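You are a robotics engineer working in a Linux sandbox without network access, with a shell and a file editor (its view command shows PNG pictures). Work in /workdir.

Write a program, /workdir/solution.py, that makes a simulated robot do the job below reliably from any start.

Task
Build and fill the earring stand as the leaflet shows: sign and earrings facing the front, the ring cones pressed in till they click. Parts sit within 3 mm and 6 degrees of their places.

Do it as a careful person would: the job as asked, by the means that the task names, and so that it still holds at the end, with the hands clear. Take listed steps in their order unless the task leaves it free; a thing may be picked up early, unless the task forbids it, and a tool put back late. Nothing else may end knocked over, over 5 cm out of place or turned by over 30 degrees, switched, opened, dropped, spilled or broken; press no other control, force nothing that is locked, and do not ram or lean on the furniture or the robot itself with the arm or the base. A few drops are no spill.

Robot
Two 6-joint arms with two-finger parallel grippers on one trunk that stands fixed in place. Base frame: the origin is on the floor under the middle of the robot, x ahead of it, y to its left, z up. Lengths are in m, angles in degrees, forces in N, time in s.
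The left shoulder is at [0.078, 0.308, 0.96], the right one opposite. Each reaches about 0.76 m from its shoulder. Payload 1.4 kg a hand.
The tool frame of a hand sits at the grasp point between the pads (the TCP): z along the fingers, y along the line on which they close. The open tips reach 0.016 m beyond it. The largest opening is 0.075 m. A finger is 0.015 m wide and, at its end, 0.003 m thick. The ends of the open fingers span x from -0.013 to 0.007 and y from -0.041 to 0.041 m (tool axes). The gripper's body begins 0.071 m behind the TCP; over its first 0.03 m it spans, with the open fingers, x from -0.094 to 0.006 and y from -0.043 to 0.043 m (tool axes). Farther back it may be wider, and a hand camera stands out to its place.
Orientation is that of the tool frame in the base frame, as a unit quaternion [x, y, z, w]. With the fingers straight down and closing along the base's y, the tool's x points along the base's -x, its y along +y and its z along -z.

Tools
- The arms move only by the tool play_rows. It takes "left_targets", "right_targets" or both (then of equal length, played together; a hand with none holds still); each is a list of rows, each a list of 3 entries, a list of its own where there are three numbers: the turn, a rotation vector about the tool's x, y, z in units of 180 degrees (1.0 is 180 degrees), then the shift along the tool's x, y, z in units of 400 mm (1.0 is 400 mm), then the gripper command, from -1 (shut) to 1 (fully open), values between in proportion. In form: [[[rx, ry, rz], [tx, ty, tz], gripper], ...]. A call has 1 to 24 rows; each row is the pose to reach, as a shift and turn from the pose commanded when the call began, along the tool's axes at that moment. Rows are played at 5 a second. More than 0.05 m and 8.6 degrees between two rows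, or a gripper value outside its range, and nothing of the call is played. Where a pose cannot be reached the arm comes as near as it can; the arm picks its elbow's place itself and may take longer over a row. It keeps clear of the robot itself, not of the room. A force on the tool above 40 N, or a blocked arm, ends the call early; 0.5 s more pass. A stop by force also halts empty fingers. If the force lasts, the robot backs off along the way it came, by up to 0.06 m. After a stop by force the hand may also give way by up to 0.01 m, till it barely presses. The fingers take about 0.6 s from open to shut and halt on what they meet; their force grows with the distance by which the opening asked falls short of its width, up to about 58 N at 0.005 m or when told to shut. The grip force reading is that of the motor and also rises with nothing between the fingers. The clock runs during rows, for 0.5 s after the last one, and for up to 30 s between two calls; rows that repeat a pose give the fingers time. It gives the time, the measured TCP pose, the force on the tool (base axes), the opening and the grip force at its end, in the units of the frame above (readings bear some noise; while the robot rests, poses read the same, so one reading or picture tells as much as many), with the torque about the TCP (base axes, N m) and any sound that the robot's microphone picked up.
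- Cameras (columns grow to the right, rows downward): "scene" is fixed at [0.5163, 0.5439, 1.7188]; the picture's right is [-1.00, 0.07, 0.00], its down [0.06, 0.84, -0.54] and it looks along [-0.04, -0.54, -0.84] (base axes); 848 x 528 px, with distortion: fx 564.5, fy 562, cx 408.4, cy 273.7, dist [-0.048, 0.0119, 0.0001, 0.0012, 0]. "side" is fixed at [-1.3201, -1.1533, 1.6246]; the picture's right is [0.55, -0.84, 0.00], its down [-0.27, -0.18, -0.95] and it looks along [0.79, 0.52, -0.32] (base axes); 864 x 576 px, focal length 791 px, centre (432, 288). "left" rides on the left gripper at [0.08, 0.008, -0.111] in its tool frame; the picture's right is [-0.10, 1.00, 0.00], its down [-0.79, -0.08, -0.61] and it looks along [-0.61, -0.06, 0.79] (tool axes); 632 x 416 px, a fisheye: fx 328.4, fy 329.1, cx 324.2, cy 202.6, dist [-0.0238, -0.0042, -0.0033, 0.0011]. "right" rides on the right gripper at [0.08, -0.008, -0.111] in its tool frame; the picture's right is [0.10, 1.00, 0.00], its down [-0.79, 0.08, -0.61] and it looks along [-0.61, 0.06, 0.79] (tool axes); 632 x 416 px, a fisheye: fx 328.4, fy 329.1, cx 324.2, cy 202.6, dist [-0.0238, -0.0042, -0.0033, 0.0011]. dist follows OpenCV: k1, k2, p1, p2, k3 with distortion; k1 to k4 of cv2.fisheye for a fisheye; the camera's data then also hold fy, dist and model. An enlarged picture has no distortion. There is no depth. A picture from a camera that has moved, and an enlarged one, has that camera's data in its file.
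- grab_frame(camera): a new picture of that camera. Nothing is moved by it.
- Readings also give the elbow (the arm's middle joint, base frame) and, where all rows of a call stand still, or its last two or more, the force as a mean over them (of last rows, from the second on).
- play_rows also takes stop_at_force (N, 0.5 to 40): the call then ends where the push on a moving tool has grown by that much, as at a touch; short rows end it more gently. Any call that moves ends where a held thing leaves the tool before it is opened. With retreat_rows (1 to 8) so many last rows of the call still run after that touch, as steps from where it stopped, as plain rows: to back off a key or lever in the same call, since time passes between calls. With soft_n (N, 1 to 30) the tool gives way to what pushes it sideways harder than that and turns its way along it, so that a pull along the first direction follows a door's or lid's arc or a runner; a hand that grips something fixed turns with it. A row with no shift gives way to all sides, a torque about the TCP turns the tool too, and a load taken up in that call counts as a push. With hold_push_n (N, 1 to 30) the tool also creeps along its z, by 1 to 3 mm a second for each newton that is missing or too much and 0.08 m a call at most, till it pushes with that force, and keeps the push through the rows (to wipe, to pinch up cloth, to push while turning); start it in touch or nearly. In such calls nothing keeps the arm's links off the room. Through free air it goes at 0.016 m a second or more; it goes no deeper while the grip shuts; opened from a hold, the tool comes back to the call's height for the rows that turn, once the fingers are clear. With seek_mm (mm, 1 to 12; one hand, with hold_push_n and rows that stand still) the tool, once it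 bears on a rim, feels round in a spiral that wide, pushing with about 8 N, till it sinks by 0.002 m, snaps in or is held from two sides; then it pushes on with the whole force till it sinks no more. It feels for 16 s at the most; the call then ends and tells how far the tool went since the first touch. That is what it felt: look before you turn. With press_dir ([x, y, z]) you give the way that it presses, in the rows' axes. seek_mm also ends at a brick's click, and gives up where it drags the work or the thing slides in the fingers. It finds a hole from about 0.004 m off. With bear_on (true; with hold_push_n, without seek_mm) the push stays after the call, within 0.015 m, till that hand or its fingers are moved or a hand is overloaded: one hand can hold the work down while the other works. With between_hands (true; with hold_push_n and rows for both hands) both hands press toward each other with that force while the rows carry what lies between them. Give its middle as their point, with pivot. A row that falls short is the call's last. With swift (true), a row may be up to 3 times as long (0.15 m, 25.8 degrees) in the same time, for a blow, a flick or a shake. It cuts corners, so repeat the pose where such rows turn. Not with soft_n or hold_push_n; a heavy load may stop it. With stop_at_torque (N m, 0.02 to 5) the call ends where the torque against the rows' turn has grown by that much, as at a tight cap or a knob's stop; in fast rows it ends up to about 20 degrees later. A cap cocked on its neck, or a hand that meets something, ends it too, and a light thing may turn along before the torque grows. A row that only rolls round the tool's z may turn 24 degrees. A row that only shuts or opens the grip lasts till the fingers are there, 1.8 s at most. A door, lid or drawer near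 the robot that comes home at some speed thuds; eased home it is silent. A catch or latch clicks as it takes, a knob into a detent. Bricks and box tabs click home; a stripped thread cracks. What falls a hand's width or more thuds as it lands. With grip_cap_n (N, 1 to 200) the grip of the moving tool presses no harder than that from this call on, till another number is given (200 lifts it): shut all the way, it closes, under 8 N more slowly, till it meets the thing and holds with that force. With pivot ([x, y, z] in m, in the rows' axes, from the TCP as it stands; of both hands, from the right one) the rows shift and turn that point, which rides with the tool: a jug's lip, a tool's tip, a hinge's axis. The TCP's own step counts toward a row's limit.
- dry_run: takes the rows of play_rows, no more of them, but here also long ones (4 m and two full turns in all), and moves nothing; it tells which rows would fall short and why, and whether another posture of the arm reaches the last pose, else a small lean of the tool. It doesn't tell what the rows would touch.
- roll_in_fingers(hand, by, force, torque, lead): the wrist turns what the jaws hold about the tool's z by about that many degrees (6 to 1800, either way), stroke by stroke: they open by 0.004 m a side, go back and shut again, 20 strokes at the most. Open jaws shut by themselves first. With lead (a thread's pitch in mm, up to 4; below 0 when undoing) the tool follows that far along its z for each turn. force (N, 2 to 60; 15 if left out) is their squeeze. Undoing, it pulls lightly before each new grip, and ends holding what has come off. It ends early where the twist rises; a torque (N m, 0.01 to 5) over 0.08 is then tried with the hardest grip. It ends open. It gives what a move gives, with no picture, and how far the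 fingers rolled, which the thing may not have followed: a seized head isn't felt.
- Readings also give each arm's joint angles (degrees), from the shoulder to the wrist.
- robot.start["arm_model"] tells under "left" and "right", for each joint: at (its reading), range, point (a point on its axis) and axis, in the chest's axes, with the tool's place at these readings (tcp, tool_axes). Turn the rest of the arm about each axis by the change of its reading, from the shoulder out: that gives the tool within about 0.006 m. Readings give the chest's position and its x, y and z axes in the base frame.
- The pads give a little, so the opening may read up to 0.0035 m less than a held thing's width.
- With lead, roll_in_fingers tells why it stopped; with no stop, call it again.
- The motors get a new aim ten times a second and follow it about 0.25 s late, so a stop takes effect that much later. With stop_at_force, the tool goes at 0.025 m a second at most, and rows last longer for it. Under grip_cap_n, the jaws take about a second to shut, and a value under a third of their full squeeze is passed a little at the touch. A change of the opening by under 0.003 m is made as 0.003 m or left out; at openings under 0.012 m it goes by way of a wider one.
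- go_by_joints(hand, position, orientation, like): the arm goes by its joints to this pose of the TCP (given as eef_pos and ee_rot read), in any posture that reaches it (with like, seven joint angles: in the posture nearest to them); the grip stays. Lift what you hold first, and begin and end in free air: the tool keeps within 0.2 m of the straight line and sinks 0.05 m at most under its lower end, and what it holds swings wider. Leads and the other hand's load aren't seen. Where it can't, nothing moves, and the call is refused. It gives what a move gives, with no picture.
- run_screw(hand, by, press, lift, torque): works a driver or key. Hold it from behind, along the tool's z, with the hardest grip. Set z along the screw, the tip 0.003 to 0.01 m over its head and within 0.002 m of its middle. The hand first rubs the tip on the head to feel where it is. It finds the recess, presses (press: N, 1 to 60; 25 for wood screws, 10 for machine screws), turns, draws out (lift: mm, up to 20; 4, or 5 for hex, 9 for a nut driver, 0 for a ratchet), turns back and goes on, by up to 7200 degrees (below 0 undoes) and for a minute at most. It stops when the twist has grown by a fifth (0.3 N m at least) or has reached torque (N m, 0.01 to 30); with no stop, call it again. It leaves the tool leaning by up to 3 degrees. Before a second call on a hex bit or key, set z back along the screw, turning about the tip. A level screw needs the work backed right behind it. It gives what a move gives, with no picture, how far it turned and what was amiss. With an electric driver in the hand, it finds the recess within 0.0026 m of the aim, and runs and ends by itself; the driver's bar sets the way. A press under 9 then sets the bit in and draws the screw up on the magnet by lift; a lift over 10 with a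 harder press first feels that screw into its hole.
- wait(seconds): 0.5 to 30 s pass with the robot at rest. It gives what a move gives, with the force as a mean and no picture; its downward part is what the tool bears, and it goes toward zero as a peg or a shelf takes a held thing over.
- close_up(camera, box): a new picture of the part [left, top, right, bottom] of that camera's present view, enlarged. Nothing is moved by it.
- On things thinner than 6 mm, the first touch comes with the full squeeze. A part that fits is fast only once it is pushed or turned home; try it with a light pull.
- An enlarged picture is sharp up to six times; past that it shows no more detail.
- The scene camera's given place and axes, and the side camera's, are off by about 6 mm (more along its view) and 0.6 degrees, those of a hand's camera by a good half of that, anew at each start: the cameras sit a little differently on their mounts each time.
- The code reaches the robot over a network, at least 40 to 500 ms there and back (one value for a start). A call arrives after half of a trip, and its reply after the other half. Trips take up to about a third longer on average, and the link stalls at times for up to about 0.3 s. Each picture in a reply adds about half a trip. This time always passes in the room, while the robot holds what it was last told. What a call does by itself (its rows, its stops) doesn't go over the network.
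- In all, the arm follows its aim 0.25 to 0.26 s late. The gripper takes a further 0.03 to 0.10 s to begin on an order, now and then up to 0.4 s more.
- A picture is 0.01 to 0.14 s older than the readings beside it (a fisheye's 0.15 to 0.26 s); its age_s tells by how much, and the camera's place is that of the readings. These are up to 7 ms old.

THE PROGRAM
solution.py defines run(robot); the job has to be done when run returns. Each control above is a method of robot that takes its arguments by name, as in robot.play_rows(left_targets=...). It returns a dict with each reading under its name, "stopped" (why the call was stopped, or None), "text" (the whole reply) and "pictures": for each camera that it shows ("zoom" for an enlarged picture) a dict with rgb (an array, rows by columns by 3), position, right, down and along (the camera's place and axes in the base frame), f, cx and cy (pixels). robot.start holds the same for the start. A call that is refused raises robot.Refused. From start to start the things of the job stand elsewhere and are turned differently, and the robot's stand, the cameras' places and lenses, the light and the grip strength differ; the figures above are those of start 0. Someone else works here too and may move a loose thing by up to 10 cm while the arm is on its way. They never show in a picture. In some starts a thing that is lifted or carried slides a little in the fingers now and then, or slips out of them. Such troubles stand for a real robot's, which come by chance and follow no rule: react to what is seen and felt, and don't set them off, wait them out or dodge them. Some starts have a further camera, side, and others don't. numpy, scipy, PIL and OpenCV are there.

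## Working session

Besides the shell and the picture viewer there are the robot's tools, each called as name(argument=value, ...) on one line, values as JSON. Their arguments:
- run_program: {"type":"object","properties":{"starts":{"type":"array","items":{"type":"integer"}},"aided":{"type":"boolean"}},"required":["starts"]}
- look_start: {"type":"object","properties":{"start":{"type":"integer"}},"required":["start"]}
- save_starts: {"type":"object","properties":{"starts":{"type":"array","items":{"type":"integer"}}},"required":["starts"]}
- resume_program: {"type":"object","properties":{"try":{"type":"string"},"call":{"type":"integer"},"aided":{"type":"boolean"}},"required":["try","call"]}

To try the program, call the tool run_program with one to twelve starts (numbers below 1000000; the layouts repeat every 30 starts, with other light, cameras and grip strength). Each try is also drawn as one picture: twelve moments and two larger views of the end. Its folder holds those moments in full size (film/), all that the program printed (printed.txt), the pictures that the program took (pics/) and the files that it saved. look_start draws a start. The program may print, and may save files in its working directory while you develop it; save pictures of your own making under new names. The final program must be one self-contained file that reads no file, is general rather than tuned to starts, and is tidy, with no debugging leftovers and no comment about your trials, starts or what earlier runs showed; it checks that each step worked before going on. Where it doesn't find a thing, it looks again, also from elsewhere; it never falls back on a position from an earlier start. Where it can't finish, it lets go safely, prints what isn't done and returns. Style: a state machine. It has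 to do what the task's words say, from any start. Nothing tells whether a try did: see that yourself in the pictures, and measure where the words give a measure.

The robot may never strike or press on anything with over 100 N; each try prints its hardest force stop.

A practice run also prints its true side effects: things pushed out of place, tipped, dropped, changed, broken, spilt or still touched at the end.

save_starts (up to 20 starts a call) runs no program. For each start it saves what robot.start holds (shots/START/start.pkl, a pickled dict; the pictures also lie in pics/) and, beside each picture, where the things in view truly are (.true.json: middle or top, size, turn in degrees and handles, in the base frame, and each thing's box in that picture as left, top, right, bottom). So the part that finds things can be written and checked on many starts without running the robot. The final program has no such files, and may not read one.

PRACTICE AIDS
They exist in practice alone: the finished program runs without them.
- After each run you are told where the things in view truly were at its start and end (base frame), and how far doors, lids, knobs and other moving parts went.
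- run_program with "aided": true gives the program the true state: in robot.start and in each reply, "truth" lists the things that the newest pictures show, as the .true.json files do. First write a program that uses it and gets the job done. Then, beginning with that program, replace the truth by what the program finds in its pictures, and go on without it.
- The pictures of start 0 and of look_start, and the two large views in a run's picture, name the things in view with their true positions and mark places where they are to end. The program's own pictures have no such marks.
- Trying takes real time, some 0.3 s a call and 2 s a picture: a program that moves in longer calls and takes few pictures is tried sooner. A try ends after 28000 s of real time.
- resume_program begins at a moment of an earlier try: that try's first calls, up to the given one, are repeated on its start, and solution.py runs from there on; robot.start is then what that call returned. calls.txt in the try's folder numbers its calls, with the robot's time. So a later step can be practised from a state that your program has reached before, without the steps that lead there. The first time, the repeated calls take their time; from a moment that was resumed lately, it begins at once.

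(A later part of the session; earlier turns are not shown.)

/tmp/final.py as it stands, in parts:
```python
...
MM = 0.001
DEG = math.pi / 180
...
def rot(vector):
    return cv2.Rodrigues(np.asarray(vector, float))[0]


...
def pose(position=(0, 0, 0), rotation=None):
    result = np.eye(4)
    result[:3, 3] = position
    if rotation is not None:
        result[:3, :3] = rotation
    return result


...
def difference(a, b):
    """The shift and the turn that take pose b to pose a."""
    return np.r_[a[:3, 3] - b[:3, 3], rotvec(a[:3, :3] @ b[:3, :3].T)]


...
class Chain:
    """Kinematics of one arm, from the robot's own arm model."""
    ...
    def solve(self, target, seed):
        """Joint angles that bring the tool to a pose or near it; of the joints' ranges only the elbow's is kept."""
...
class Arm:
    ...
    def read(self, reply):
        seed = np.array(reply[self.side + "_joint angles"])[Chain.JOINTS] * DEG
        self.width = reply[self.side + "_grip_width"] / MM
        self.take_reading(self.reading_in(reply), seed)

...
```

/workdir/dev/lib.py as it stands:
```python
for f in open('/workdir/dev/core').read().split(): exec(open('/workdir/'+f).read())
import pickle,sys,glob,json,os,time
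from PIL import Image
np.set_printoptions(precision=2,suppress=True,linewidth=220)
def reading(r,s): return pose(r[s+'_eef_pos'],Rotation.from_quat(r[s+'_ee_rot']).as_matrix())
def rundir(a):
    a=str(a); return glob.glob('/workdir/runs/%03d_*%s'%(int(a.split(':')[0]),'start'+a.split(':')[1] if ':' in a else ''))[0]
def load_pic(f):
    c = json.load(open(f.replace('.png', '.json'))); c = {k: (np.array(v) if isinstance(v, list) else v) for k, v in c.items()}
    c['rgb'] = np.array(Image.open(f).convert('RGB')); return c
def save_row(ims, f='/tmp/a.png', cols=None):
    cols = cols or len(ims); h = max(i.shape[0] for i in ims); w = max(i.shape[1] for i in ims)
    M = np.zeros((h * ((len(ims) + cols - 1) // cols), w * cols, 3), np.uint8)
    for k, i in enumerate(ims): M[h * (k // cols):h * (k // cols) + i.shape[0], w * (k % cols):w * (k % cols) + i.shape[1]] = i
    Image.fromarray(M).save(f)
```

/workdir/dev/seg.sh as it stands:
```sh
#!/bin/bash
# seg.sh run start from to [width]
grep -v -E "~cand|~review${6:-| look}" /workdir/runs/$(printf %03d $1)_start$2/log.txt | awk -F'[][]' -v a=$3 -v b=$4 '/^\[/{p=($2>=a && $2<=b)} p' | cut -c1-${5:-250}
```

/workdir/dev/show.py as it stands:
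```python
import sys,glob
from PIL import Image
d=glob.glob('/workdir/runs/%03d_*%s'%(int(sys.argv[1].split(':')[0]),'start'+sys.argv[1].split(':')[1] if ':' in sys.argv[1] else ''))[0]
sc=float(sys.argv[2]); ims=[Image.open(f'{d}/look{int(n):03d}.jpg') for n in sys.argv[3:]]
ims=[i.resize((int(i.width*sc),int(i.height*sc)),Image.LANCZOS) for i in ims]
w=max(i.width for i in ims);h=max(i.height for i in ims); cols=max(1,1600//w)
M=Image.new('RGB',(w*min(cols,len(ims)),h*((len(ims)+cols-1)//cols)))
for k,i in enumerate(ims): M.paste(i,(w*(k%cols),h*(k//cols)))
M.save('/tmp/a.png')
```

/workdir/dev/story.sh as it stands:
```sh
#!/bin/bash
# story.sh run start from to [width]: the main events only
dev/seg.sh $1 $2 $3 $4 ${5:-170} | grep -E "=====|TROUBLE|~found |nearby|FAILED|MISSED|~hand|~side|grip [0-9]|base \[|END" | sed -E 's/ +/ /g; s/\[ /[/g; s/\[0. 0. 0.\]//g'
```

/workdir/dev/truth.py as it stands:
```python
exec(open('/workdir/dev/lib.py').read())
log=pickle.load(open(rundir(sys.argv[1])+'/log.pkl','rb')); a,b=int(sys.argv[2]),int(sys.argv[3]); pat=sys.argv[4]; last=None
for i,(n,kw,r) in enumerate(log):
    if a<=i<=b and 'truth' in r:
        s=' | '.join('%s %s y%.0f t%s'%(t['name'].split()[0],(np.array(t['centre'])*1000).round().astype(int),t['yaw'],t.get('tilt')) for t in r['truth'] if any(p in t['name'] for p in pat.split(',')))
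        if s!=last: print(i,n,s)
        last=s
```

View /tmp/a.png

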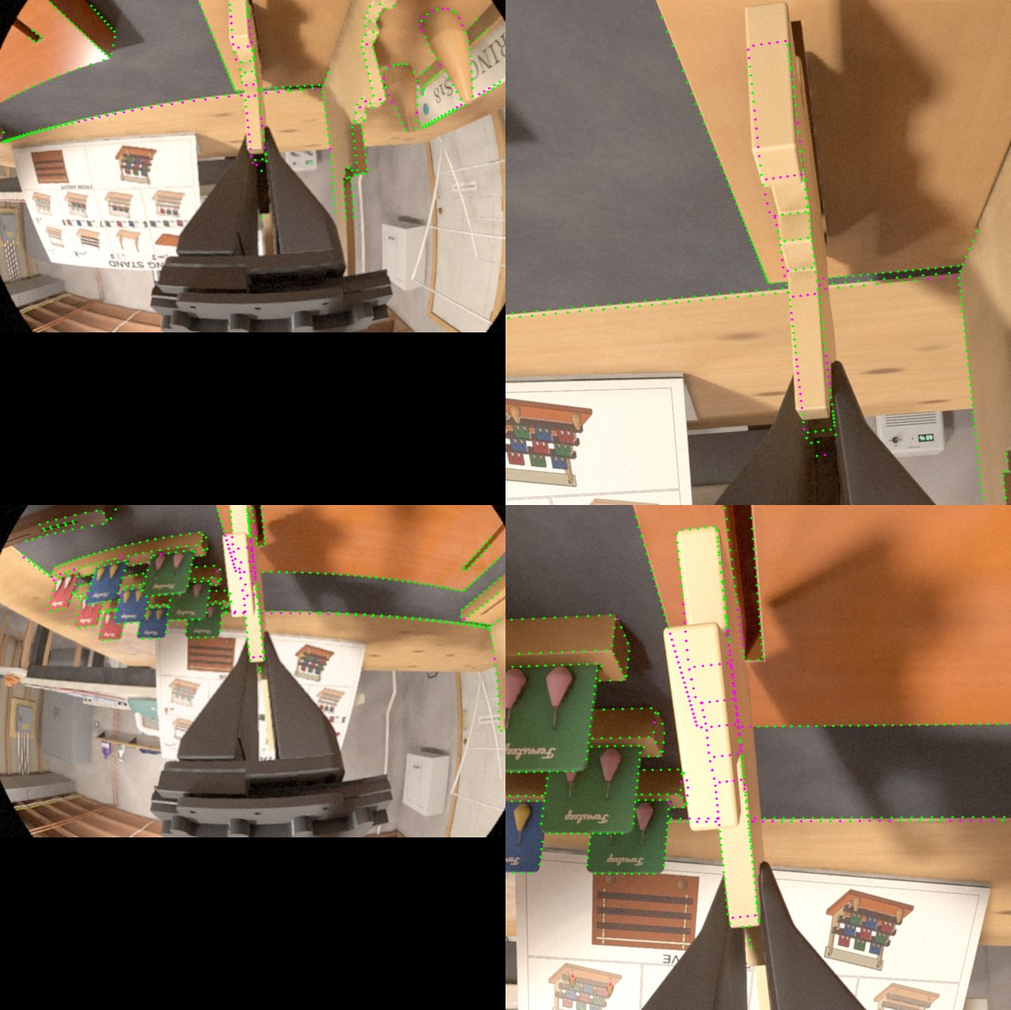

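```bash
cd /workdir; python3 dev/truth.py 34:218 15 70 rail | cut -c1-200 | uniq -f2 | head -20; dev/seg.sh 34 218 19 66 170 NONE | grep -E "rail|look" | cut -c1-130 | head -40; python3 dev/show.py 34:218 0.8 7 14
```

```text
15 play_rows slotted [370 265 763] y-90 t0 | slotted [375   0 763] y-90 t0 | slotted [ 397 -282  763] y-79 t0
22 play_rows slotted [370 265 763] y-90 t0 | slotted [419 -48 763] y-91 t0 | slotted [ 397 -282  763] y-79 t0
36 play_rows slotted [370 265 763] y-90 t1 | slotted [419 -48 763] y-91 t0 | slotted [ 397 -282  763] y-79 t0
38 play_rows slotted [370 265 772] y-90 t1 | slotted [419 -48 763] y-91 t0 | slotted [ 397 -282  763] y-79 t0
39 play_rows slotted [369 266 784] y-90 t1 | slotted [419 -48 763] y-91 t0 | slotted [ 397 -282  763] y-79 t0
42 play_rows slotted [433 414 847] y-1 t1 | slotted [419 -48 763] y-91 t0 | slotted [ 397 -282  763] y-79 t0
43 play_rows slotted [433 414 805] y0 t1 | slotted [419 -48 763] y-91 t0 | slotted [ 397 -282  763] y-79 t0
45 play_rows slotted [428 425 759] y0 t0 | slotted [419 -48 763] y-91 t0 | slotted [ 397 -282  763] y-79 t0
47 play_rows slotted [429 425 751] y0 t0 | slotted [419 -48 763] y-91 t0 | slotted [ 397 -282  763] y-79 t0
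[19]      look006 l 0.72/428 cam 8.7 0.7  0.1s
[19]       ~found? rail 122.03 [523.   6. 763.] [ 0.  0. -0.] 
[19]       ~found rail 122.03 [371.   6. 762.] [-0. -1. -0.] 
[19]       ~found? rail 98.80 [523.   6. 763.] [ 0.  0. -0.] 
[19]       ~found rail 98.80 [ 392. -276.  762.] [ 0. -0. 11.] 
[19]       ~found? rail 98.38 [523.   6. 763.] [ 0.  0. -0.] 
[19]       ~found rail 98.38 [367. 271. 762.] [ 0. -1. -0.] 
[19]    ===== park rail right [ 0.    0.34 -0.94] [ 332.4 -268.9  751.9] [ 0.  0. 21.]
[26]      look007 r 0.54/842 cam 6.7 0.8 rail 0.16/229 moved 25.0 2.9 2.3s
[26]       ~nearby -0 rail 56.66 [396.   8. 763.] [-1.  1. -2.] 
[26]    TROUBLE the rail lies otherwise than it did [0. 0. 0.] [0. 0. 0.]
[26]    ===== park rail left [ 0.   -0.34 -0.94] [424.3 430.9 739.9] [ 0.  0. 21.]
[31]      look008 l 0.76/848 cam 1.7 1.5 rail 0.83/376 moved 0.3 0.3 0.2s
[31]       ~nearby 116 rail 115.93 [367. 271. 762.] [ 0. -0. -0.] 
[34]      look009 l 0.78/822 cam 2.6 0.4 rail 0.82/466 moved 0.1 0.2 0.2s
[41]      look010 l 0.75/701 cam 0.8 0.1 rail 0.79/352 moved 1.2 0.2 0.2s
[44]      look011 l 0.77/468 cam 13.4 1.0 rail 0.85/113 moved 0.3 0.1 0.1s
[46]      look012 l 0.72/391 cam 2.8 0.3 rail 0.66/113 moved 0.1 0.0 0.3s
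[53]      look013 l 0.71/921 cam 1.0 0.2 rail 0.73/485 moved 1.0 0.3 0.6s
[58]      look014 r 0.68/673 cam 0.3 0.2  0.1s
[60]      look015 r 0.70/523 cam 0.5 0.1  0.1s
[63]      look016 l 0.67/613 cam 0.4 0.2  0.1s
[65]      look017 l 0.67/548 cam 0.6 0.1  0.1s
[65]       ~review rail 0.58 [416.  18. 763.] [ -1.   0. 179.] 0.58/261 ev 43
[65]       ~review rail 0.81 [ 392. -276.  762.] [ 0. -1. 11.] 0.81/245 ev 100
[65]       ~review rail 0.63 [426. 431. 751.] [ 1. -1. 90.] 0.63/195 ev 45
```

View /tmp/a.png

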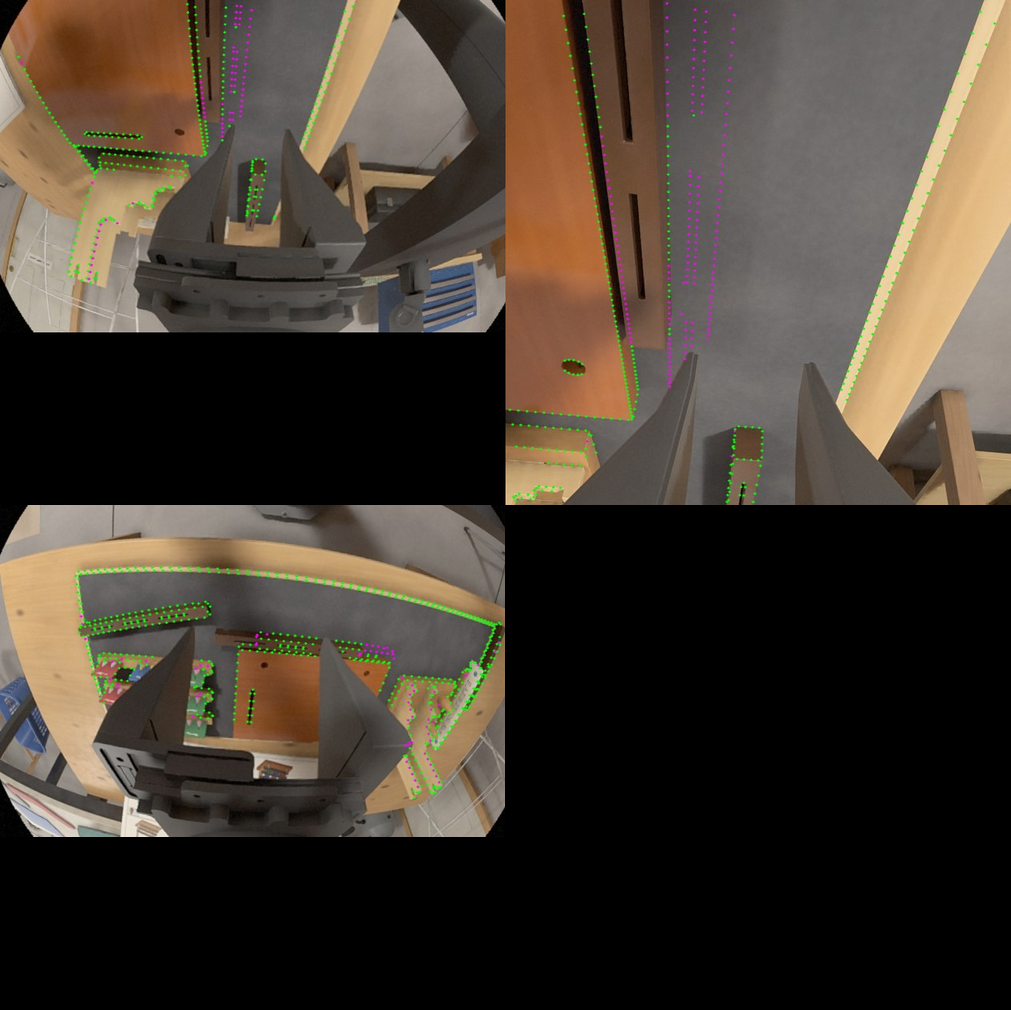

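```bash
cd /workdir; cat dev/t_ho.py dev/t_plan.py; cat dev/events.py; cat dev/lib.py
```

```text
exec(open('/workdir/dev/sv.py').read())
Hands.note=lambda *a:None; Bench.note=lambda *a:None
def setup(s):
    class R: start=pickle.load(open(f'/workdir/shots/{s%30}/start.pkl','rb'))
    job=Job(R); T=true_rails(s)
    sg=[t for f in glob.glob(f'/workdir/shots/{s%30}/pics/*.true.json') for t in (lambda d:d if isinstance(d,list) else d.get('things',d))(json.load(open(f))) if 'sign' in t['name']][0]
    b=job.bench=Bench(pose([sg['centre'][0]+.002,sg['centre'][1]-.355,.752]),job.arms); job.hands=Hands(job.arms,b)
    return job,b,T
def put(b,rail,c,yaw,roll):
    rail.rest_on(b.tray,b.tray.frame@at(*c,turned(yaw+90)@turned(roll,EY))@pose(-np.mean(RAIL.bounds,0)))
    if rail in b.lost: b.lost.remove(rail)
def fake_hold(arm,part,grip):
    arm.angles=arm.posture(part.frame@grip.frame)[0]; arm.camera.local=part.frame@grip.frame@arm.mount; arm.width=grip.width-1; arm.hold(part,grip.frame)
def show(t): return '%s z%s'%((t[:3,3]/MM).round(),t[:3,2].round(2))
if __name__=='__main__':
  for s in (10,18,21,29):
    for roll in (90,-90):
        job,b,T=setup(s); b.base.rest_on(b.tray,job.working_place())
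        for seat,ch in zip(job.seats,b.cheeks): ch.rest_on(b.base,b.base.frame@seat.local)
        c,yaw,_=[t for t in T if t[2]>45][0]; rail=b.rails[0]; put(b,rail,c,yaw,roll)
        places=[(0,b.base.frame@job.seats[4].local)]; t0=time.time()
        st=job.begin(rail,places,job.fit_in)
        if not st: print(s,roll,'no grip'); continue
        A=job.arm; B=job.arms[1-job.arms.index(A)]; t1=time.time()
        print(s,roll,A.side,'grip',(job.grip.frame[:3,3]/MM).round(),'pick',show(rail.frame@job.grip.frame),'margin %.0f'%A.posture(rail.frame@job.grip.frame)[1],'%.1fs'%(t1-t0))
        fake_hold(A,rail,job.grip); m=b.choose_meeting(A,B,places)
        if m is None: print('    no meeting'); continue
        A.camera.local=m@A.mount; _,g,_=b.choose_grip([B],rail,places); tb=rail.frame@g.frame
        print('    A',show(m),(A.posture(m)[0]/DEG).round(),'B',show(tb),(B.posture(tb)[0]/DEG).round(),(g.frame[:3,3]/MM).round(),'clear %.0f'%b.clearance(apply(tb,b.hand_points(28)),rail,60,B),'%.1fs'%(time.time()-t1))
# dry planning with ideal skills: seed layouts noise_mm move_mm
__name__='x'
exec(open('/workdir/dev/t_ho.py').read())
rng=np.random.default_rng(int(sys.argv[1])); noise=float(sys.argv[3]); move=float(sys.argv[4])
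def goto(arm,tool): arm.angles=arm.posture(tool)[0]; arm.camera.local=tool@arm.mount
def home(arm): goto(arm,at(230, 470 if arm.side == "left" else -470, 1020, hand_turn(0, 10)))
for s in (range(30) if sys.argv[2]=='all' else map(int,sys.argv[2].split(','))):
    job,b,T=setup(s); out=[]; t=time.time()
    T=[x for i,x in enumerate(T) if all(np.linalg.norm(x[0]-y[0])>5 for y in T[:i])]
    for r,(c,yaw,tilt) in zip(b.rails,T): put(b,r,c+np.r_[rng.normal(0,noise,2),0],yaw+rng.normal(0,noise/2),rng.choice([-90,90]) if tilt>45 else 0)
    if move:
        r=b.rails[rng.integers(3)]; was=r.local
        for _ in range(300):
            a=rng.uniform(0,7); r.local=shifted(was,rng.uniform(.3,1)*move*MM*np.array([math.cos(a),math.sin(a),0]))@at(rotation=turned(rng.normal(0,10)*(was[2,2]>.9)))
            P=apply(r.frame,RAIL.points); g=b.ground(P)
            if g is not None and abs(g-apply(r.local,RAIL.points)[:,2].min()/MM)<3 and b.clearance(raised(np.eye(4),4)[:3,3]+P,r)>1.5: break
        else: r.local=was
        out.append('moved %s'%(r.local[:2,3]/MM).round())
    def fetch():
        arm,part,g=job.arm,job.part,job.grip; room=b.room_for(arm,part,part.frame@g.frame,g.width+2*part.kind.room,0,part.frame[:3,:3]@g.up)
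        if part.kind is RAIL_KIND: out.append('%s%s z%.0f y%.0f r%.0f'%(job.then.__name__[:2],arm.side[0],g.frame[2,3]/MM,g.frame[1,3]/MM,room))
        fake_hold(arm,part,g); goto(arm,raised(arm.tool,25)); return job.then
    def down(parent):
        job.part.rest_on(parent,job.place); job.arm.load=None; home(job.arm); return job.plan
    def park(): return down(b.tray)
    def draw_base(): job.place=job.place@at(rng.normal(3,4),rng.normal(0,3),0,turned(rng.normal(0,1))); return down(b.tray)
    def fit_in():
        job.seat.part=job.part; job.plans=0; down(b.base); return job.plan if not job.seats[4].part else None
    def hand_over():
        A=job.arm; B=job.arms[1-job.arms.index(A)]; m=b.choose_meeting(A,B,job.places)
        if m is None: raise Trouble('no meeting')
        goto(A,m); _,g,_=b.choose_grip([B],job.part,job.places); fake_hold(B,job.part,g); A.load=None; home(A); out.append('HO'); return job.plan
    def give_up(): raise Trouble('GIVE UP')
    for f in (fetch,park,draw_base,fit_in,hand_over,give_up): setattr(job,f.__name__,f)
    for a in job.arms: home(a)
    st=job.plan
    try:
        while st: st=st()
    except Trouble as e: out.append('!!! '+str(e))
    print(s,' | '.join(out),'%.0fs'%(time.time()-t),flush=True)
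# lists things that moved while no hand was near them, and things that moved in a closed hand
exec(open('/workdir/dev/lib.py').read())
for d in sorted(glob.glob('/workdir/runs/%03d_*'%int(sys.argv[1]))):
    if not os.path.exists(d+'/log.pkl'): continue
    log=pickle.load(open(d+'/log.pkl','rb')); print('==',d[-14:],len(log)); prev=None
    for i,(n,k,r) in enumerate(log):
        if 'truth' not in r or 'left_eef_pos' not in r or not r['truth']: continue
        if prev is not None:
            j,p=prev
            for t in r['truth']:
                same=[u for u in p['truth'] if u['name']==t['name']]
                if not same: continue
                c=np.array(t['centre']); u=min(same,key=lambda u:np.linalg.norm(np.array(u['centre'])-c)); 
                if np.linalg.norm(np.array(u['centre'])-c)<0.0035 and abs(u['tilt']-t['tilt'])<6: continue
                best=(1e9,)
                for s in ('left','right'):
                    for u in same:
                        a=apply(inv(reading(p,s)),u['centre']); b=apply(inv(reading(r,s)),c)
                        if np.linalg.norm(a)<0.13: best=min(best,(np.linalg.norm(a-b)/MM,s,(b-a)/MM,u['tilt'],t['tilt'],r[s+'_grip_width']),key=lambda x:x[0])
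                if best[0]>1e8: print('  ',i,'MOVED',t['name'],u['centre'],'->',t['centre'],t['yaw'],t['tilt'])
                elif best[0]>float(sys.argv[2]) or abs(best[3]-best[4])>12: print('  ',i,'in hand',t['name'],best[1],best[2].round(0),'tilt',best[3],best[4],'w',best[5],t['centre'])
        prev=i,r
for f in open('/workdir/dev/core').read().split(): exec(open('/workdir/'+f).read())
import pickle,sys,glob,json,os,time
from PIL import Image
np.set_printoptions(precision=2,suppress=True,linewidth=220)
def reading(r,s): return pose(r[s+'_eef_pos'],Rotation.from_quat(r[s+'_ee_rot']).as_matrix())
def rundir(a):
    a=str(a); return glob.glob('/workdir/runs/%03d_*%s'%(int(a.split(':')[0]),'start'+a.split(':')[1] if ':' in a else ''))[0]
def load_pic(f):
    c = json.load(open(f.replace('.png', '.json'))); c = {k: (np.array(v) if isinstance(v, list) else v) for k, v in c.items()}
    c['rgb'] = np.array(Image.open(f).convert('RGB')); return c
def save_row(ims, f='/tmp/a.png', cols=None):
    cols = cols or len(ims); h = max(i.shape[0] for i in ims); w = max(i.shape[1] for i in ims)
    M = np.zeros((h * ((len(ims) + cols - 1) // cols), w * cols, 3), np.uint8)
    for k, i in enumerate(ims): M[h * (k // cols):h * (k // cols) + i.shape[0], w * (k % cols):w * (k % cols) + i.shape[1]] = i
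    Image.fromarray(M).save(f)
```

```bash
cd /workdir; cat > dev/moves.py <<'E'
# how far loose things were moved by others, and which things left or turned in a hand
exec(open('/workdir/dev/lib.py').read())
import re
n=0
for d in sorted(glob.glob('/workdir/runs/0[23]*_*')):
    if not os.path.exists(d+'/log.pkl') or int(d.split('/')[-1][:3])<int(sys.argv[1]): continue
    log=pickle.load(open(d+'/log.pkl','rb')); prev=None; n+=1
    for i,(nm,k,r) in enumerate(log):
        if 'truth' not in r or 'left_eef_pos' not in r or not r['truth']: continue
        if prev is not None:
            p=prev
            for t in r['truth']:
                same=[u for u in p['truth'] if u['name']==t['name']]
                if len(same)!=sum(u['name']==t['name'] for u in r['truth']): continue
                c=np.array(t['centre']); u=min(same,key=lambda u:np.linalg.norm(np.array(u['centre'])-c)); dd=c-u['centre']
                held=any(x[s+'_grip_width']<0.02 and np.linalg.norm(np.array(x[s+'_eef_pos'])-y['centre'])<0.13 for s in ('left','right') for x,y in((p,u),(r,t)))
                if np.linalg.norm(dd[:2])>0.012 and abs(dd[2])<0.002 and not held and 'card' not in t['name'].split()[-1] and 'cone' not in t['name'] and t['centre'][2]<0.77 or (np.linalg.norm(dd[:2])>0.012 and abs(dd[2])<0.001 and not held and 'sign' in t['name']):
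                    sg=log[0][2]['truth']; sg=[x for x in sg if 'sign' in x['name']][0]['centre']
                    print(d[-12:],i,t['name'][-5:],(dd[:2]*1000).round(),'to',((c-[sg[0]+.002,sg[1]-.355,0])[:2]*1000).round(),'yaw',u['yaw'],t['yaw'])
        prev=r
print(n,'runs')
E
python3 dev/moves.py 24; python3 dev/t_plan.py 1 all 1 100 2>&1 | grep -E "!!!|HO" | cut -c1-200
```

```text
/025_start59 26  rail [  5. -93.] to [ -89. -518.] yaw 4.0 -13.0
/026_start61 474  sign [-15.  -5.] to [-50.   5.] yaw -93.0 -94.0
/026_start64 115  rail [-16. -62.] to [-168.  -62.] yaw -90.0 -89.0
/026_start67 651  sign [ 1. 13.] to [-49.  30.] yaw -95.0 -95.0
/026_start70 46  rail [ 57. -26.] to [ -85. -291.] yaw -90.0 -93.0
/026_start89 24  rail [ 22. -69.] to [-130.  -69.] yaw -90.0 -90.0
029_start122 19  rail [ 42. -38.] to [-137.  -20.] yaw 105.0 106.0
029_start130 23  rail [42. 52.] to [-133.   18.] yaw -90.0 -91.0
030_start154 680  sign [-28.   0.] to [78. -0.] yaw -92.0 -90.0
030_start171 63  rail [ 54. -83.] to [-103.  182.] yaw -90.0 -91.0
032_start193 20  rail [40. 23.] to [-112.   23.] yaw -90.0 -92.0
033_start203 205  rail [77. 10.] to [ -83. -241.] yaw 90.0 93.0
033_start207 65  rail [-12. -74.] to [-169.  191.] yaw -90.0 -87.0
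033_start209 196  rail [70.  0.] to [ -89. -275.] yaw -90.0 -99.0
034_start210 24  rail [-34. -73.] to [-186.  -73.] yaw -90.0 -91.0
034_start214 175  rail [-6. 93.] to [-154. -194.] yaw 85.0 87.0
034_start216 50  rail [16. 55.] to [-124.   54.] yaw -90.0 -89.0
034_start218 22  rail [ 44. -48.] to [-108.  -48.] yaw -90.0 -91.0
112 runs
```

```bash
cd /workdir; dev/story.sh 34 210 15 60; echo; dev/story.sh 34 214 165 240; echo; grep -n "does not get" runs/034_start213/log.txt; n=$(grep "does not get" runs/034_start213/log.txt | sed -E 's/\[([0-9]+)\].*/\1/'); dev/seg.sh 34 213 $((n-40)) $((n+2)) 150 NONE | cut -c1-150| tail -22; echo; dev/story.sh 34 217 0 900 | grep -B2 -A8 "left the"
```

```text
[18] ~found rail 118.06 [363. -45. 762.] [-0. -1. -1.] 
[18] ~found rail 99.80 [361. 220. 761.] [-0. -1. -0.] 
[18] ~found rail 99.17 [371. -311. 761.] [-0. -1. -0.] 
[18] ===== park rail right [0. 0.34 -0.94] [323.6 -295.4 751.1] [0. 0. 21.]
[23] ~nearby 119 rail 107.19 [363. -47. 762.] [-0. -1. -1.] 
[28] ~nearby -0 rail 86.61 [366. -47. 762.] [-1. -1. -1.] 
[28] TROUBLE the rail lies otherwise than it did  
[28] ===== park rail right [0. 0.34 -0.94] [323.6 -295.4 751.1] [0. 0. 21.]
[33] ~nearby 37 rail 94.62 [329. -56. 761.] [0. -0. -1.] 
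[33] TROUBLE the rail lies otherwise than it did  
[33] ===== park rail right [0. 0.34 -0.94] [323.6 -295.4 751.1] [0. 0. 21.]
[36] ~nearby 88 rail 87.88 [328. -119. 762.] [-0. 0. -1.] 
[41] grip 15.1 [0.4 1.5 0.5] [0.2 0.1 0.4]
[57] ===== park rail left [0. -0.34 -0.94] [418.7 378.9 739.1] [0. 0. 21.]

[169] ===== fit_in rail right [0. 0.09 -1. ] [434.1 -48.1 809.5] [0. 0. 21.]
[174] ~nearby 129 rail 129.91 [281. -335. 762.] [-1. 0. 175.] 
[179] ~nearby 2 rail 14.71 [271. -333. 761.] [-3. -3. 177.] 
[179] TROUBLE the rail lies otherwise than it did  
[179] ===== fit_in rail left [0. -0.34 -0.94] [434.1 -48.1 809.5] [0. 40. 21.]
[184] ~nearby 103 rail 106.05 [228. 245. 761.] [-0. 0. -16.] 
[192] grip 15.2 [-1.5 -0.6 -0.5] [-0.3 -0.2 0.4]
[222] TROUBLE no grip serves for the bottom rail  
[235] ~found rail 102.66 [275. -242. 761.] [-1. 0. 177.] 
[235] ===== fit_in rail right [0. 0.09 -1. ] [397.1 -46.9 781.5] [0. 0. 21.]
[240] ~nearby 100 rail 121.64 [275. -242. 762.] [-1. 0. 177.] 

380:[871]    TROUBLE the left hand does not get to its place [0. 0. 0.] [0. 0. 0.]
[836]      look157 l 0.68/766 cam 3.0 0.3 ring cone 0.69/70 moved 0.2 0.1 0.5s
[839]      look158 l 0.69/845 cam 0.9 0.1 ring cone 0.72/68 moved 0.1 0.0 0.5s
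[839]    hover [-2.6  5.  -0.9] [1.4 0.7 0.1]
[842]      look159 l 0.68/841 cam 0.7 0.0 ring cone 0.72/70 moved 0.1 0.0 0.6s
[842]    hover [ 0.4  0.4 -1.5] [ 0.5  0.2 -0.1]
[844]    grip 24.3 [-2.3  1.2  1.5] [ 0.2 -0.4 -0.1]
[846]    lifted [ 2.3 -0.7 14.5] [-0.3 -1.1 -0. ]
[849]      look160 l 0.70/831 cam 1.3 0.2 ring cone 0.86/71 moved 1.2 0.8 0.6s
[853]      look161 l 0.69/1322 cam 2.7 0.5 ring cone 0.82/56 moved 0.2 0.1 base 0.68/918 moved 0.8 0.4 cheek 0.76/22 moved 0.4 0.3 cheek 0.81/152 move
[856]      look162 l 0.67/1070 cam 1.8 0.3 ring cone 0.76/56 moved 0.1 0.1 base 0.65/623 moved 0.7 0.2 cheek 0.74/17 moved 0.3 0.1 cheek 0.80/117 move
[856]    hover [-8.   0.2  1.5] [-0.3  1.  -0.8]
[859]      look163 l 0.68/1067 cam 0.9 0.0 ring cone 0.82/56 moved 0.1 0.2 base 0.65/615 moved 0.4 0.1 cheek 0.76/23 moved 0.2 0.1 cheek 0.78/121 move
[859]    hover [-2.6  1.5 -0.6] [ 0.1  0.9 -0.2]
[862]      look164 l 0.65/1054 cam 1.1 0.2 ring cone 0.73/56 moved 0.1 0.1 base 0.64/600 moved 0.3 0.2 cheek 0.75/19 moved 0.4 0.1 cheek 0.80/112 move
[862]    hover [-6.3  1.4 -2.5] [ 0.7  1.2 -0.1]
[865]      look165 l 0.67/1062 cam 0.9 0.1 ring cone 0.71/56 moved 0.1 0.1 base 0.66/610 moved 0.1 0.0 cheek 0.70/23 moved 0.2 0.2 cheek 0.78/112 move
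[865]    hover [-5.4  0.9 -1.7] [0.4 1.5 0.3]
[868]      look166 l 0.68/1040 cam 1.0 0.0 ring cone 0.71/56 moved 0.0 0.0 base 0.67/594 moved 0.1 0.0 cheek 0.82/19 moved 0.1 0.0 cheek 0.80/115 move
[868]    hover [-5.8  1.9 -2.5] [ 0.3  1.5 -0.2]
[871]      look167 l 0.67/1038 cam 0.9 0.1 ring cone 0.70/56 moved 0.0 0.1 base 0.66/592 moved 0.1 0.0 cheek 0.76/19 moved 0.1 0.1 cheek 0.81/112 move
[871]    hover [-6.8  2.  -2.5] [ 0.3  1.7 -0.1]
[871]    TROUBLE the left hand does not get to its place [0. 0. 0.] [0. 0. 0.]

[179] ~nearby 101 rail 100.59 [353. -339. 763.] [-0. -0. 180.] 
[187] grip 15.2 [-2.4 -0.7 -1.7] [-0.1 0.2 0.1]
[193] TROUBLE the right arm fell short: stopped in row 10 (right hand): the held thing left the tool; the commanded pose is now the measured one  
[205] ~found rail 81.31 [339. -326. 762.] [-0. -1. 1.] 
[205] ===== fit_in rail right [0. 0.34 -0.94] [467.5 -60. 837.9] [0. -20. 21.]
[209] ~nearby 125 rail 114.29 [339. -326. 762.] [-0. -1. 1.] 
[214] grip 15.2 [1.6 -1.1 -1.1] [-0. 0. 0.2]
[242] FAILED  
[269] ===== fit_in rail right [0. 0.09 -1. ] [429. -60.4 809.9] [0. 0. 21.]
[274] ~nearby 125 rail 126.63 [416. -415. 762.] [-1. 1. 168.] 
[282] grip 15.2 [0.7 -0.4 -0.9] [0.2 -0.1 0.1]
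```

```bash
cd /workdir; python3 - <<'E'
exec(open('/workdir/dev/lib.py').read())
log=pickle.load(open(rundir('34:213')+'/log.pkl','rb'))
print(log[0][2]['arm_model']['left']['range'])
for i in (851,854,857,860,863,866,869):
    r=log[i][2]
    if 'left_joint angles' in r: print(i,log[i][0],r['left_joint angles'],r['left_eef_pos'],r['left_contact_force'])
E
dev/story.sh 34 213 780 980 | grep -v grip; python3 dev/show.py 34:213 0.8 163 167
```

```text
[[-148.0, 173.0], [-88.0, 118.0], [0.0, 0.0], [2.0, 175.0], [-88.0, 88.0], [2.0, 178.0], [-118.0, 118.0]]
851 play_rows [12.8, 3.2, 0.0, 147.3, -10.3, 45.8, -31.4] [0.343, 0.1334, 0.8553] [0.4, -0.3, 1.8]
854 play_rows [12.6, 13.7, 0.0, 151.2, -24.4, 45.3, -31.1] [0.3385, 0.1348, 0.8108] [0.3, -0.2, 0.5]
857 play_rows [12.5, 14.7, 0.0, 150.5, -24.9, 46.0, -31.0] [0.3437, 0.1356, 0.809] [-0.2, 0.3, 1.1]
860 play_rows [13.1, 14.5, 0.0, 151.1, -25.3, 46.5, -30.6] [0.3397, 0.1341, 0.8071] [-2.4, 0.7, 1.9]
863 play_rows [12.8, 14.6, 0.0, 151.0, -25.6, 46.4, -30.1] [0.3414, 0.1346, 0.8076] [0.1, -0.4, 0.0]
866 play_rows [12.3, 15.0, 0.0, 150.9, -25.3, 45.7, -30.9] [0.3413, 0.1362, 0.8067] [0.1, 0.4, 1.3]
869 play_rows [12.4, 14.9, 0.0, 151.1, -25.4, 45.8, -30.7] [0.3402, 0.1362, 0.8067] [-0.8, 0.1, 0.3]
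[786] ===== fit_in ring cone left [0.36 -0.62 -0.69] [348.9 -53.4 771.3] [-4.1 7.1 20. ]
[832] ===== fit_in ring cone left [0.31 -0.55 -0.78] [346.8 117.8 770.8] [-3.4 5.9 20. ]
[871] TROUBLE the left hand does not get to its place  
[911] ===== fit_in ring cone left [0.44 0.44 -0.78] [346.2 115.5 770.8] [-4.8 -4.8 20. ]
[974] END []
```

View /tmp/a.png

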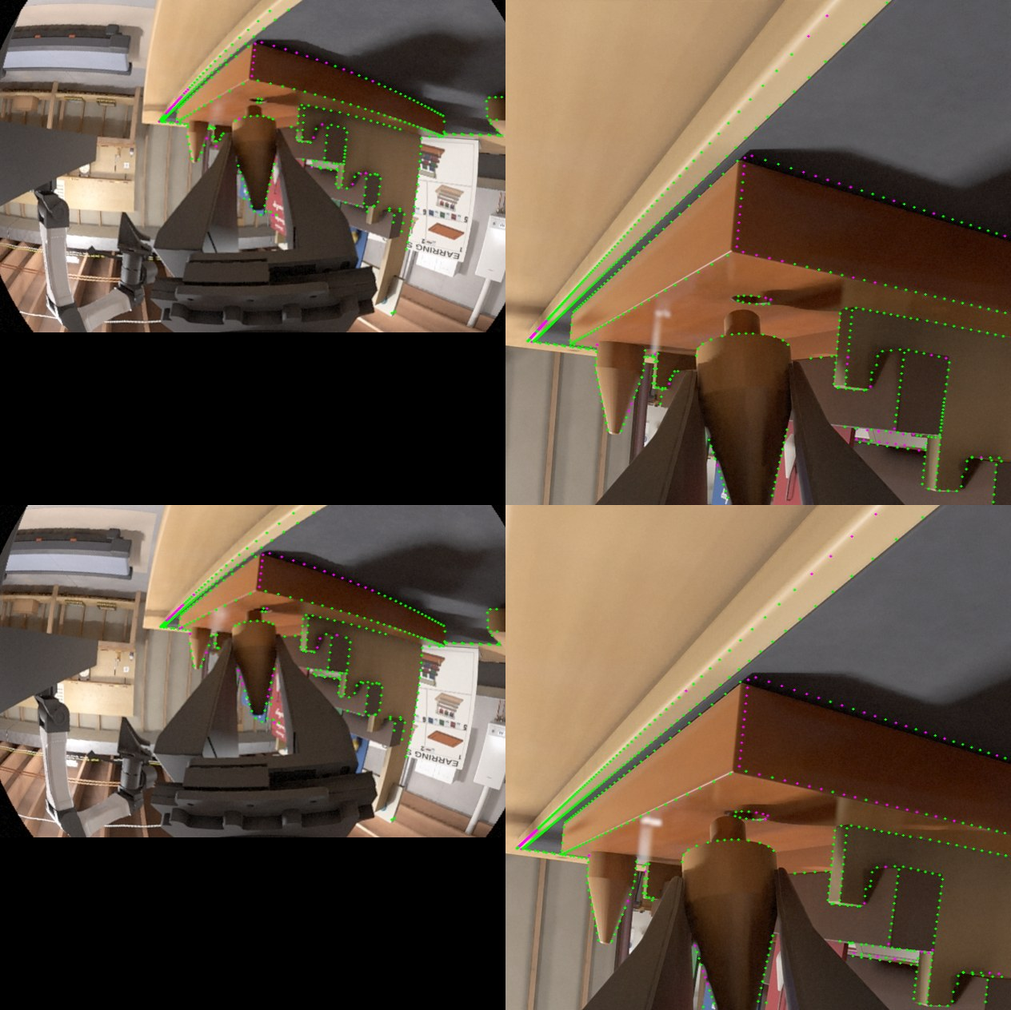

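```bash
cd /workdir; python3 - <<'E'
exec(open('/workdir/dev/lib.py').read())
log=pickle.load(open(rundir('34:213')+'/log.pkl','rb')); st=log[0][2]
ch=Chain(st['arm_model']['left'],pose(st['chest position'],np.array(st['chest axes']).T))
C=reading(st,'left')
for i,(n,k,r) in enumerate(log[:872]):
    if n=='play_rows' and 'left_targets' in k:
        w=k['left_targets'][-1]; C=C@pose(np.array(w[1])*.4,rot(np.array(w[0])*math.pi))
        if i>830:
            q=np.array(r['left_joint angles'])[Chain.JOINTS]*DEG; qc=ch.solve(C,q); qm=ch.solve(reading(r,'left'),q)
            print(i,len(k['left_targets']),(C[:3,3]/MM).round(1),(difference(C,reading(r,'left'))[:3]/MM).round(1),((qc-qm)/DEG).round(1),r['text'][:0])
print(log[866][2]['text'][:600])
E
```

```text
833 24 [542.2 258.4 938.3] [ -9.2  11.3 -63.7] [  5.1  16.6 -17.4  17.1  18.6   2.3] 
834 14 [527.9 407.3 855.6] [-44.7  48.5 -17.4] [ 0.7  4.1 -7.5 14.8 21.8 -1.4] 
837 19 [516.9 425.6 815.6] [-55.9  62.  -16.1] [-1.2  2.  -4.1 14.2 22.  -3.5] 
840 19 [518.6 421.9 814.8] [-56.7  62.3 -16.6] [-1.4  1.6 -3.7 14.4 21.6 -3.9] 
843 10 [506.6 435.  780.8] [-66.4  74.6 -13.6] [-3.2  0.2 -1.9 14.9 21.6 -5.6] 
844 4 [506.6 435.  780.8] [-66.6  74.1 -13.5] [-3.1  0.1 -1.7 14.8 21.6 -5.5] 
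845 3 [514.3 431.6 790.6] [-59.8  71.3  -4.5] [-2.7 -0.7 -2.8 15.7 21.2 -6.3] 
846 6 [518.  427.  802.2] [-57.   66.8  -6.7] [-2.   0.3 -4.  16.1 21.3 -5.6] 
847 4 [521.4 422.8 812.9] [-54.3  63.7  -8.3] [-1.5  0.9 -4.9 16.2 21.7 -4.9] 
850 24 [296.  183.  833.8] [-46.9  49.6 -28.7] [-0.2  1.1 -6.3 29.5 12.8 -7.6] 
851 2 [293.4 185.6 827.4] [-49.6  52.2 -27.9] [-0.5  0.  -6.1 31.1 13.1 -8.1] 
854 19 [278.4 200.9 788.6] [-60.1  66.1 -22.2] [ -3.3  -5.4  -3.1  35.1  12.8 -11.3] 
857 19 [282.7 202.3 785.7] [-61.   66.7 -23.3] [ -3.3  -5.6  -2.5  34.2  12.6 -11.6] 
860 19 [279.7 202.6 784.6] [-60.   68.5 -22.5] [ -3.7  -5.6  -2.6  34.3  12.5 -11.5] 
863 19 [280.8 202.4 784.1] [-60.6  67.8 -23.5] [ -3.8  -5.3  -2.6  34.5  12.  -12.2] 
866 19 [281.1 203.4 783.7] [-60.2  67.2 -23. ] [ -3.6  -5.6  -2.4  34.1  12.6 -11.9] 
869 19 [279.4 203.6 783. ] [-60.8  67.4 -23.7] [ -3.5  -5.5  -2.4  34.1  12.7 -11.8] 
t: 1506.0
left_eef_pos: [0.3413, 0.1362, 0.8067]
left_ee_rot: [0.44, 0.764, -0.3, 0.366]
left_contact_force: [0.1, 0.4, 1.3]
left_wrist_torque: [0.04, 0.03, 0.03]
left_grip_width: 0.0243
left_gripper_force: 60.1
left_joint angles: [12.3, 15.0, 0.0, 150.9, -25.3, 45.7, -30.9]
left_elbow: [0.1462, 0.2811, 1.215]
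right_eef_pos: [0.2355, -0.4757, 1.0224]
right_ee_rot: [-0.028, 0.995, -0.022, 0.089]
right_contact_force: [-0.1, -0.7, 0.8]
right_wrist_torque: [0.0, 0.01, -0.02]
right_grip_width: 0.0535
right_gripper_force: 0.1
right_joint angles: [-41.4, -6.2, 0.0, 99.8, 77.1, 84.9, -44.1]
right_elbo
```

```bash
cd /workdir; cat > dev/cmd.py <<'E'
# commanded against measured joints: RUN:START side a b
exec(open('/workdir/dev/lib.py').read())
log=pickle.load(open(rundir(sys.argv[1])+'/log.pkl','rb')); st=log[0][2]; s=sys.argv[2]
ch=Chain(st['arm_model'][s],pose(st['chest position'],np.array(st['chest axes']).T))
C=reading(st,s)
for i,(n,k,r) in enumerate(log[:int(sys.argv[4])+1]):
    if n=='go_by_joints' and k['hand']==s: C=pose(k['position'],Rotation.from_quat(k['orientation']).as_matrix()); print(i,'joints')
    if n=='play_rows' and s+'_targets' in k:
        w=k[s+'_targets'][-1]; C=C@pose(np.array(w[1])*.4,rot(np.array(w[0])*math.pi))
        if 'now the measured' in r['text']: C=reading(r,s)
        if r['stopped'] or 'out of reach' in r['text']: print(i,r['stopped'],r['text'][-200:])
        if i>=int(sys.argv[3]):
            q=np.array(r[s+'_joint angles'])[Chain.JOINTS]*DEG; qc=ch.solve(C,q); qm=ch.solve(reading(r,s),q)
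            print(i,len(k[s+'_targets']),(C[:3,3]/MM).round(1),(difference(C,reading(r,s))[:3]/MM).round(1),((qc-qm)/DEG).round(1))
E
python3 dev/cmd.py 34:213 left 843 872
```

```text
826 stopped in row 5 (left hand): the arm was blocked; the commanded pose is now the measured one 
chest axes: [[1.0, 0.0001, -0.0001], [-0.0001, 1.0, 0.0], [0.0001, 0.0, 1.0]]
heard: snap
stops so far: 1
stopped in row 5 (left hand): the arm was blocked; the commanded pose is now the measured one
843 10 [577.6 355.4 790.7] [ 4.6 -5.  -3.7] [-0.   1.1 -0.4 -1.4 -2.2  0.6]
844 4 [577.6 355.4 790.7] [ 4.4 -5.5 -3.6] [ 0.   1.  -0.2 -1.5 -2.2  0.7]
845 3 [582.  355.9 802.9] [ 7.9 -4.4  7.8] [-0.1 -0.3 -0.2 -1.4 -2.5  0.2]
846 6 [581.9 355.8 815.9] [ 6.9 -4.4  7. ] [-0.1 -0.1 -0.4 -1.1 -2.5  0.3]
847 4 [581.9 355.6 827.9] [ 6.2 -3.5  6.7] [-0.1 -0.2 -0.3 -1.  -2.1  0.4]
850 24 [344.2 129.8 863.5] [ 1.3 -3.6  1. ] [-0.3  0.6  1.2 -4.1 -1.8  1.1]
851 2 [343.7 129.9 856.2] [ 0.7 -3.5  0.9] [-0.1  0.5  0.9 -3.3 -1.4  1. ]
854 19 [341.4 130.3 811.9] [ 2.9 -4.5  1.1] [ 0.2  1.1  0.4 -3.6 -1.   1.3]
857 19 [346.3 130.8 810.1] [ 2.6 -4.8  1.1] [ 0.2  1.1  0.7 -4.4 -1.   1.3]
860 19 [343.8 130.5 808.1] [ 4.1 -3.6  1. ] [-0.1  1.3  0.5 -4.4 -1.1  1.3]
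863 19 [345.  130.2 808.1] [ 3.6 -4.4  0.5] [-0.1  1.6  0.4 -4.3 -1.6  0.8]
866 19 [345.5 131.  807.5] [ 4.2 -5.2  0.8] [ 0.2  1.5  0.6 -5.  -1.1  1.3]
869 19 [344.1 130.9 806.3] [ 3.9 -5.3 -0.4] [ 0.3  1.8  0.5 -4.9 -0.9  1.3]
872 3 [340.9 135.8 807. ] [ 3.9 -3.2  1.1] [ 0.2  0.8  0.1 -2.5 -0.5  0.8]
```

```bash
cd /workdir; python3 dev/cmd.py 34:213 left 800 836 | grep -v "^chest\|^stops\|^heard"; python3 - <<'E'
import pickle,glob,collections,re
c=collections.Counter()
for d in glob.glob('/workdir/runs/03[034]_*'):
    for n,k,r in pickle.load(open(d+'/log.pkl','rb')):
        if r.get('stopped'): c[re.sub(r'\d+','N',r['stopped'])]+=1
        if n=='go_by_joints': c['gbj']+=1
print(c)
E
```

```text
802 24 [ 406.9   16.8 1005.9] [1.8 0.4 1.8] [-0.2 -0.1 -0.  -0.4 -0.2  0.2]
803 14 [349.4 -34.4 848.2] [-1.6  1.  -2.5] [ 0.   0.3  0.6 -1.  -0.1 -0.1]
806 19 [347.6 -34.  805.1] [ 0.6 -0.  -0.6] [-0.2  0.5  0.2 -1.1 -0.4 -0.2]
809 19 [345.  -35.1 809.5] [-1.3 -0.3 -1.4] [ 0.   0.4  0.2 -0.9 -0.3  0. ]
812 8 [344.5 -35.6 801.4] [-0.5 -0.2 -1.5] [ 0.1  0.4  0.1 -0.5  0.1  0.2]
813 4 [333.8 -23.8 783.1] [-11.3  11.2 -18.8] [ 0.   0.8  0.8  2.9  0.2 -0.2]
814 5 [333.5 -18.8 776.9] [-12.1  15.3 -23.5] [-0.2  1.   0.9  3.9  0.7 -0.3]
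815 5 [333.1 -13.8 772.3] [-12.8  19.8 -27.4] [-0.3  1.   1.2  4.6  1.4 -0.4]
816 5 [332.7  -8.7 768.6] [-13.3  24.6 -30.9] [-0.6  1.1  1.5  5.2  1.6 -0.5]
817 8 [334.2 -21.3 773.8] [-13.2  21.8 -23. ] [ 0.1  0.9  0.8  4.8  1.9 -0.5]
818 6 [335.4 -29.2 777.3] [-11.4  15.1 -19.5] [ 0.1  1.1  0.9  2.7  0.9 -0.2]
819 5 [329.7 -22.8 769.5] [-17.1  21.  -26.9] [ 0.1  1.6  1.   4.3  0.8 -0.2]
820 4 [343.7 -41.8 790.9] [-3.2  3.4 -6.7] [-0.   0.6  0.7 -0.6 -0.   0.2]
823 5 [314.7  -7.1 751.9] [-31.4  36.1 -43.8] [ 0.1  2.6  2.1  6.7  0.7 -0. ]
824 5 [302.3   7.2 738.5] [-42.2  49.6 -55.3] [0.1 3.4 2.5 9.7 1.  0.1]
825 5 [289.5  21.9 726.4] [-54.1  63.9 -66.6] [ 0.   4.3  3.  12.4  1.1  0. ]
826 stopped in row 5 (left hand): the arm was blocked; the commanded pose is now the measured one 
stopped in row 5 (left hand): the arm was blocked; the commanded pose is now the measured one
826 5 [345.9 -45.1 796.2] [0. 0. 0.] [0. 0. 0. 0. 0. 0.]
827 5 [341.5 -38.  788.3] [-4.8  6.4 -7.4] [ 0.1  0.2  0.4  1.4  0.5 -0.2]
828 3 [346.3 -44.4 795.7] [ 0.5  0.8 -0.4] [-0.1  0.   0.2 -0.4 -0.   0. ]
829 4 [346.3 -44.4 795.7] [ 3.2 -2.4  3. ] [-0.1  0.  -0.1 -0.9 -0.1 -0.1]
830 7 [342.1 -42.  829.5] [ 4.6 -4.7  9.7] [-0.1 -0.9 -0.1 -1.1 -0.1 -0.1]
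833 24 [ 555.3  245.7 1002.3] [ 3.9 -1.4  0.3] [-0.4  0.2  0.2 -1.1 -1.9 -0. ]
834 14 [575.  356.1 873.3] [ 2.4 -2.7  0.3] [-0.3 -0.6  1.7 -2.2 -2.1  0.3]
Counter({'stopped in row N (left hand): the arm was blocked; the commanded pose is now the measured one': 17, 'stopped in row N (right hand): the held thing left the tool; the commanded pose is now the measured one': 3, 'stopped in row N (left hand): the held thing left the tool; the commanded pose is now the measured one': 3, 'gbj': 1})
```

```bash
cd /workdir; python3 - <<'E'
import pickle,glob,collections,re
for d in sorted(glob.glob('/workdir/runs/0[0-3]*_*')):
    try: log=pickle.load(open(d+'/log.pkl','rb'))
    except Exception: continue
    for i,(n,k,r) in enumerate(log):
        if n=='go_by_joints':
            p=log[i-1][2]; s=k['hand']
            print(d[-12:],i,'dt %.1f'%(r['t']-p['t']) if 't' in p else '',k['position'],r[s+'_eef_pos'],r['stopped'],'|',str(p.get('stopped'))[:90])
E
```

```text
s/021_start0 1 dt 1.5 [0.33, 0.15, 0.9] [0.3304, 0.1498, 0.8997] None | None
s/021_start0 6 dt 1.0 [0.33, 0.15, 0.9] [0.3305, 0.1497, 0.8999] None | None
s/021_start0 9 dt 1.0 [0.33, 0.15, 0.9] [0.3297, 0.15, 0.8988] None | None
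s/021_start0 11 dt 0.8 [0.33, 0.15, 0.9] [0.3289, 0.1503, 0.8986] None | None
029_start127 849 dt 1.2 [0.5556, 0.153, 1.0337] [0.5554, 0.1531, 1.0339] None | None
030_start170 718 dt 1.0 [0.3987, -0.0649, 0.8503] [0.3987, -0.0647, 0.8521] None | None
031_start142 792 dt 0.8 [0.5675, 0.1847, 1.0028] [0.5697, 0.1831, 1.0153] None | None
```

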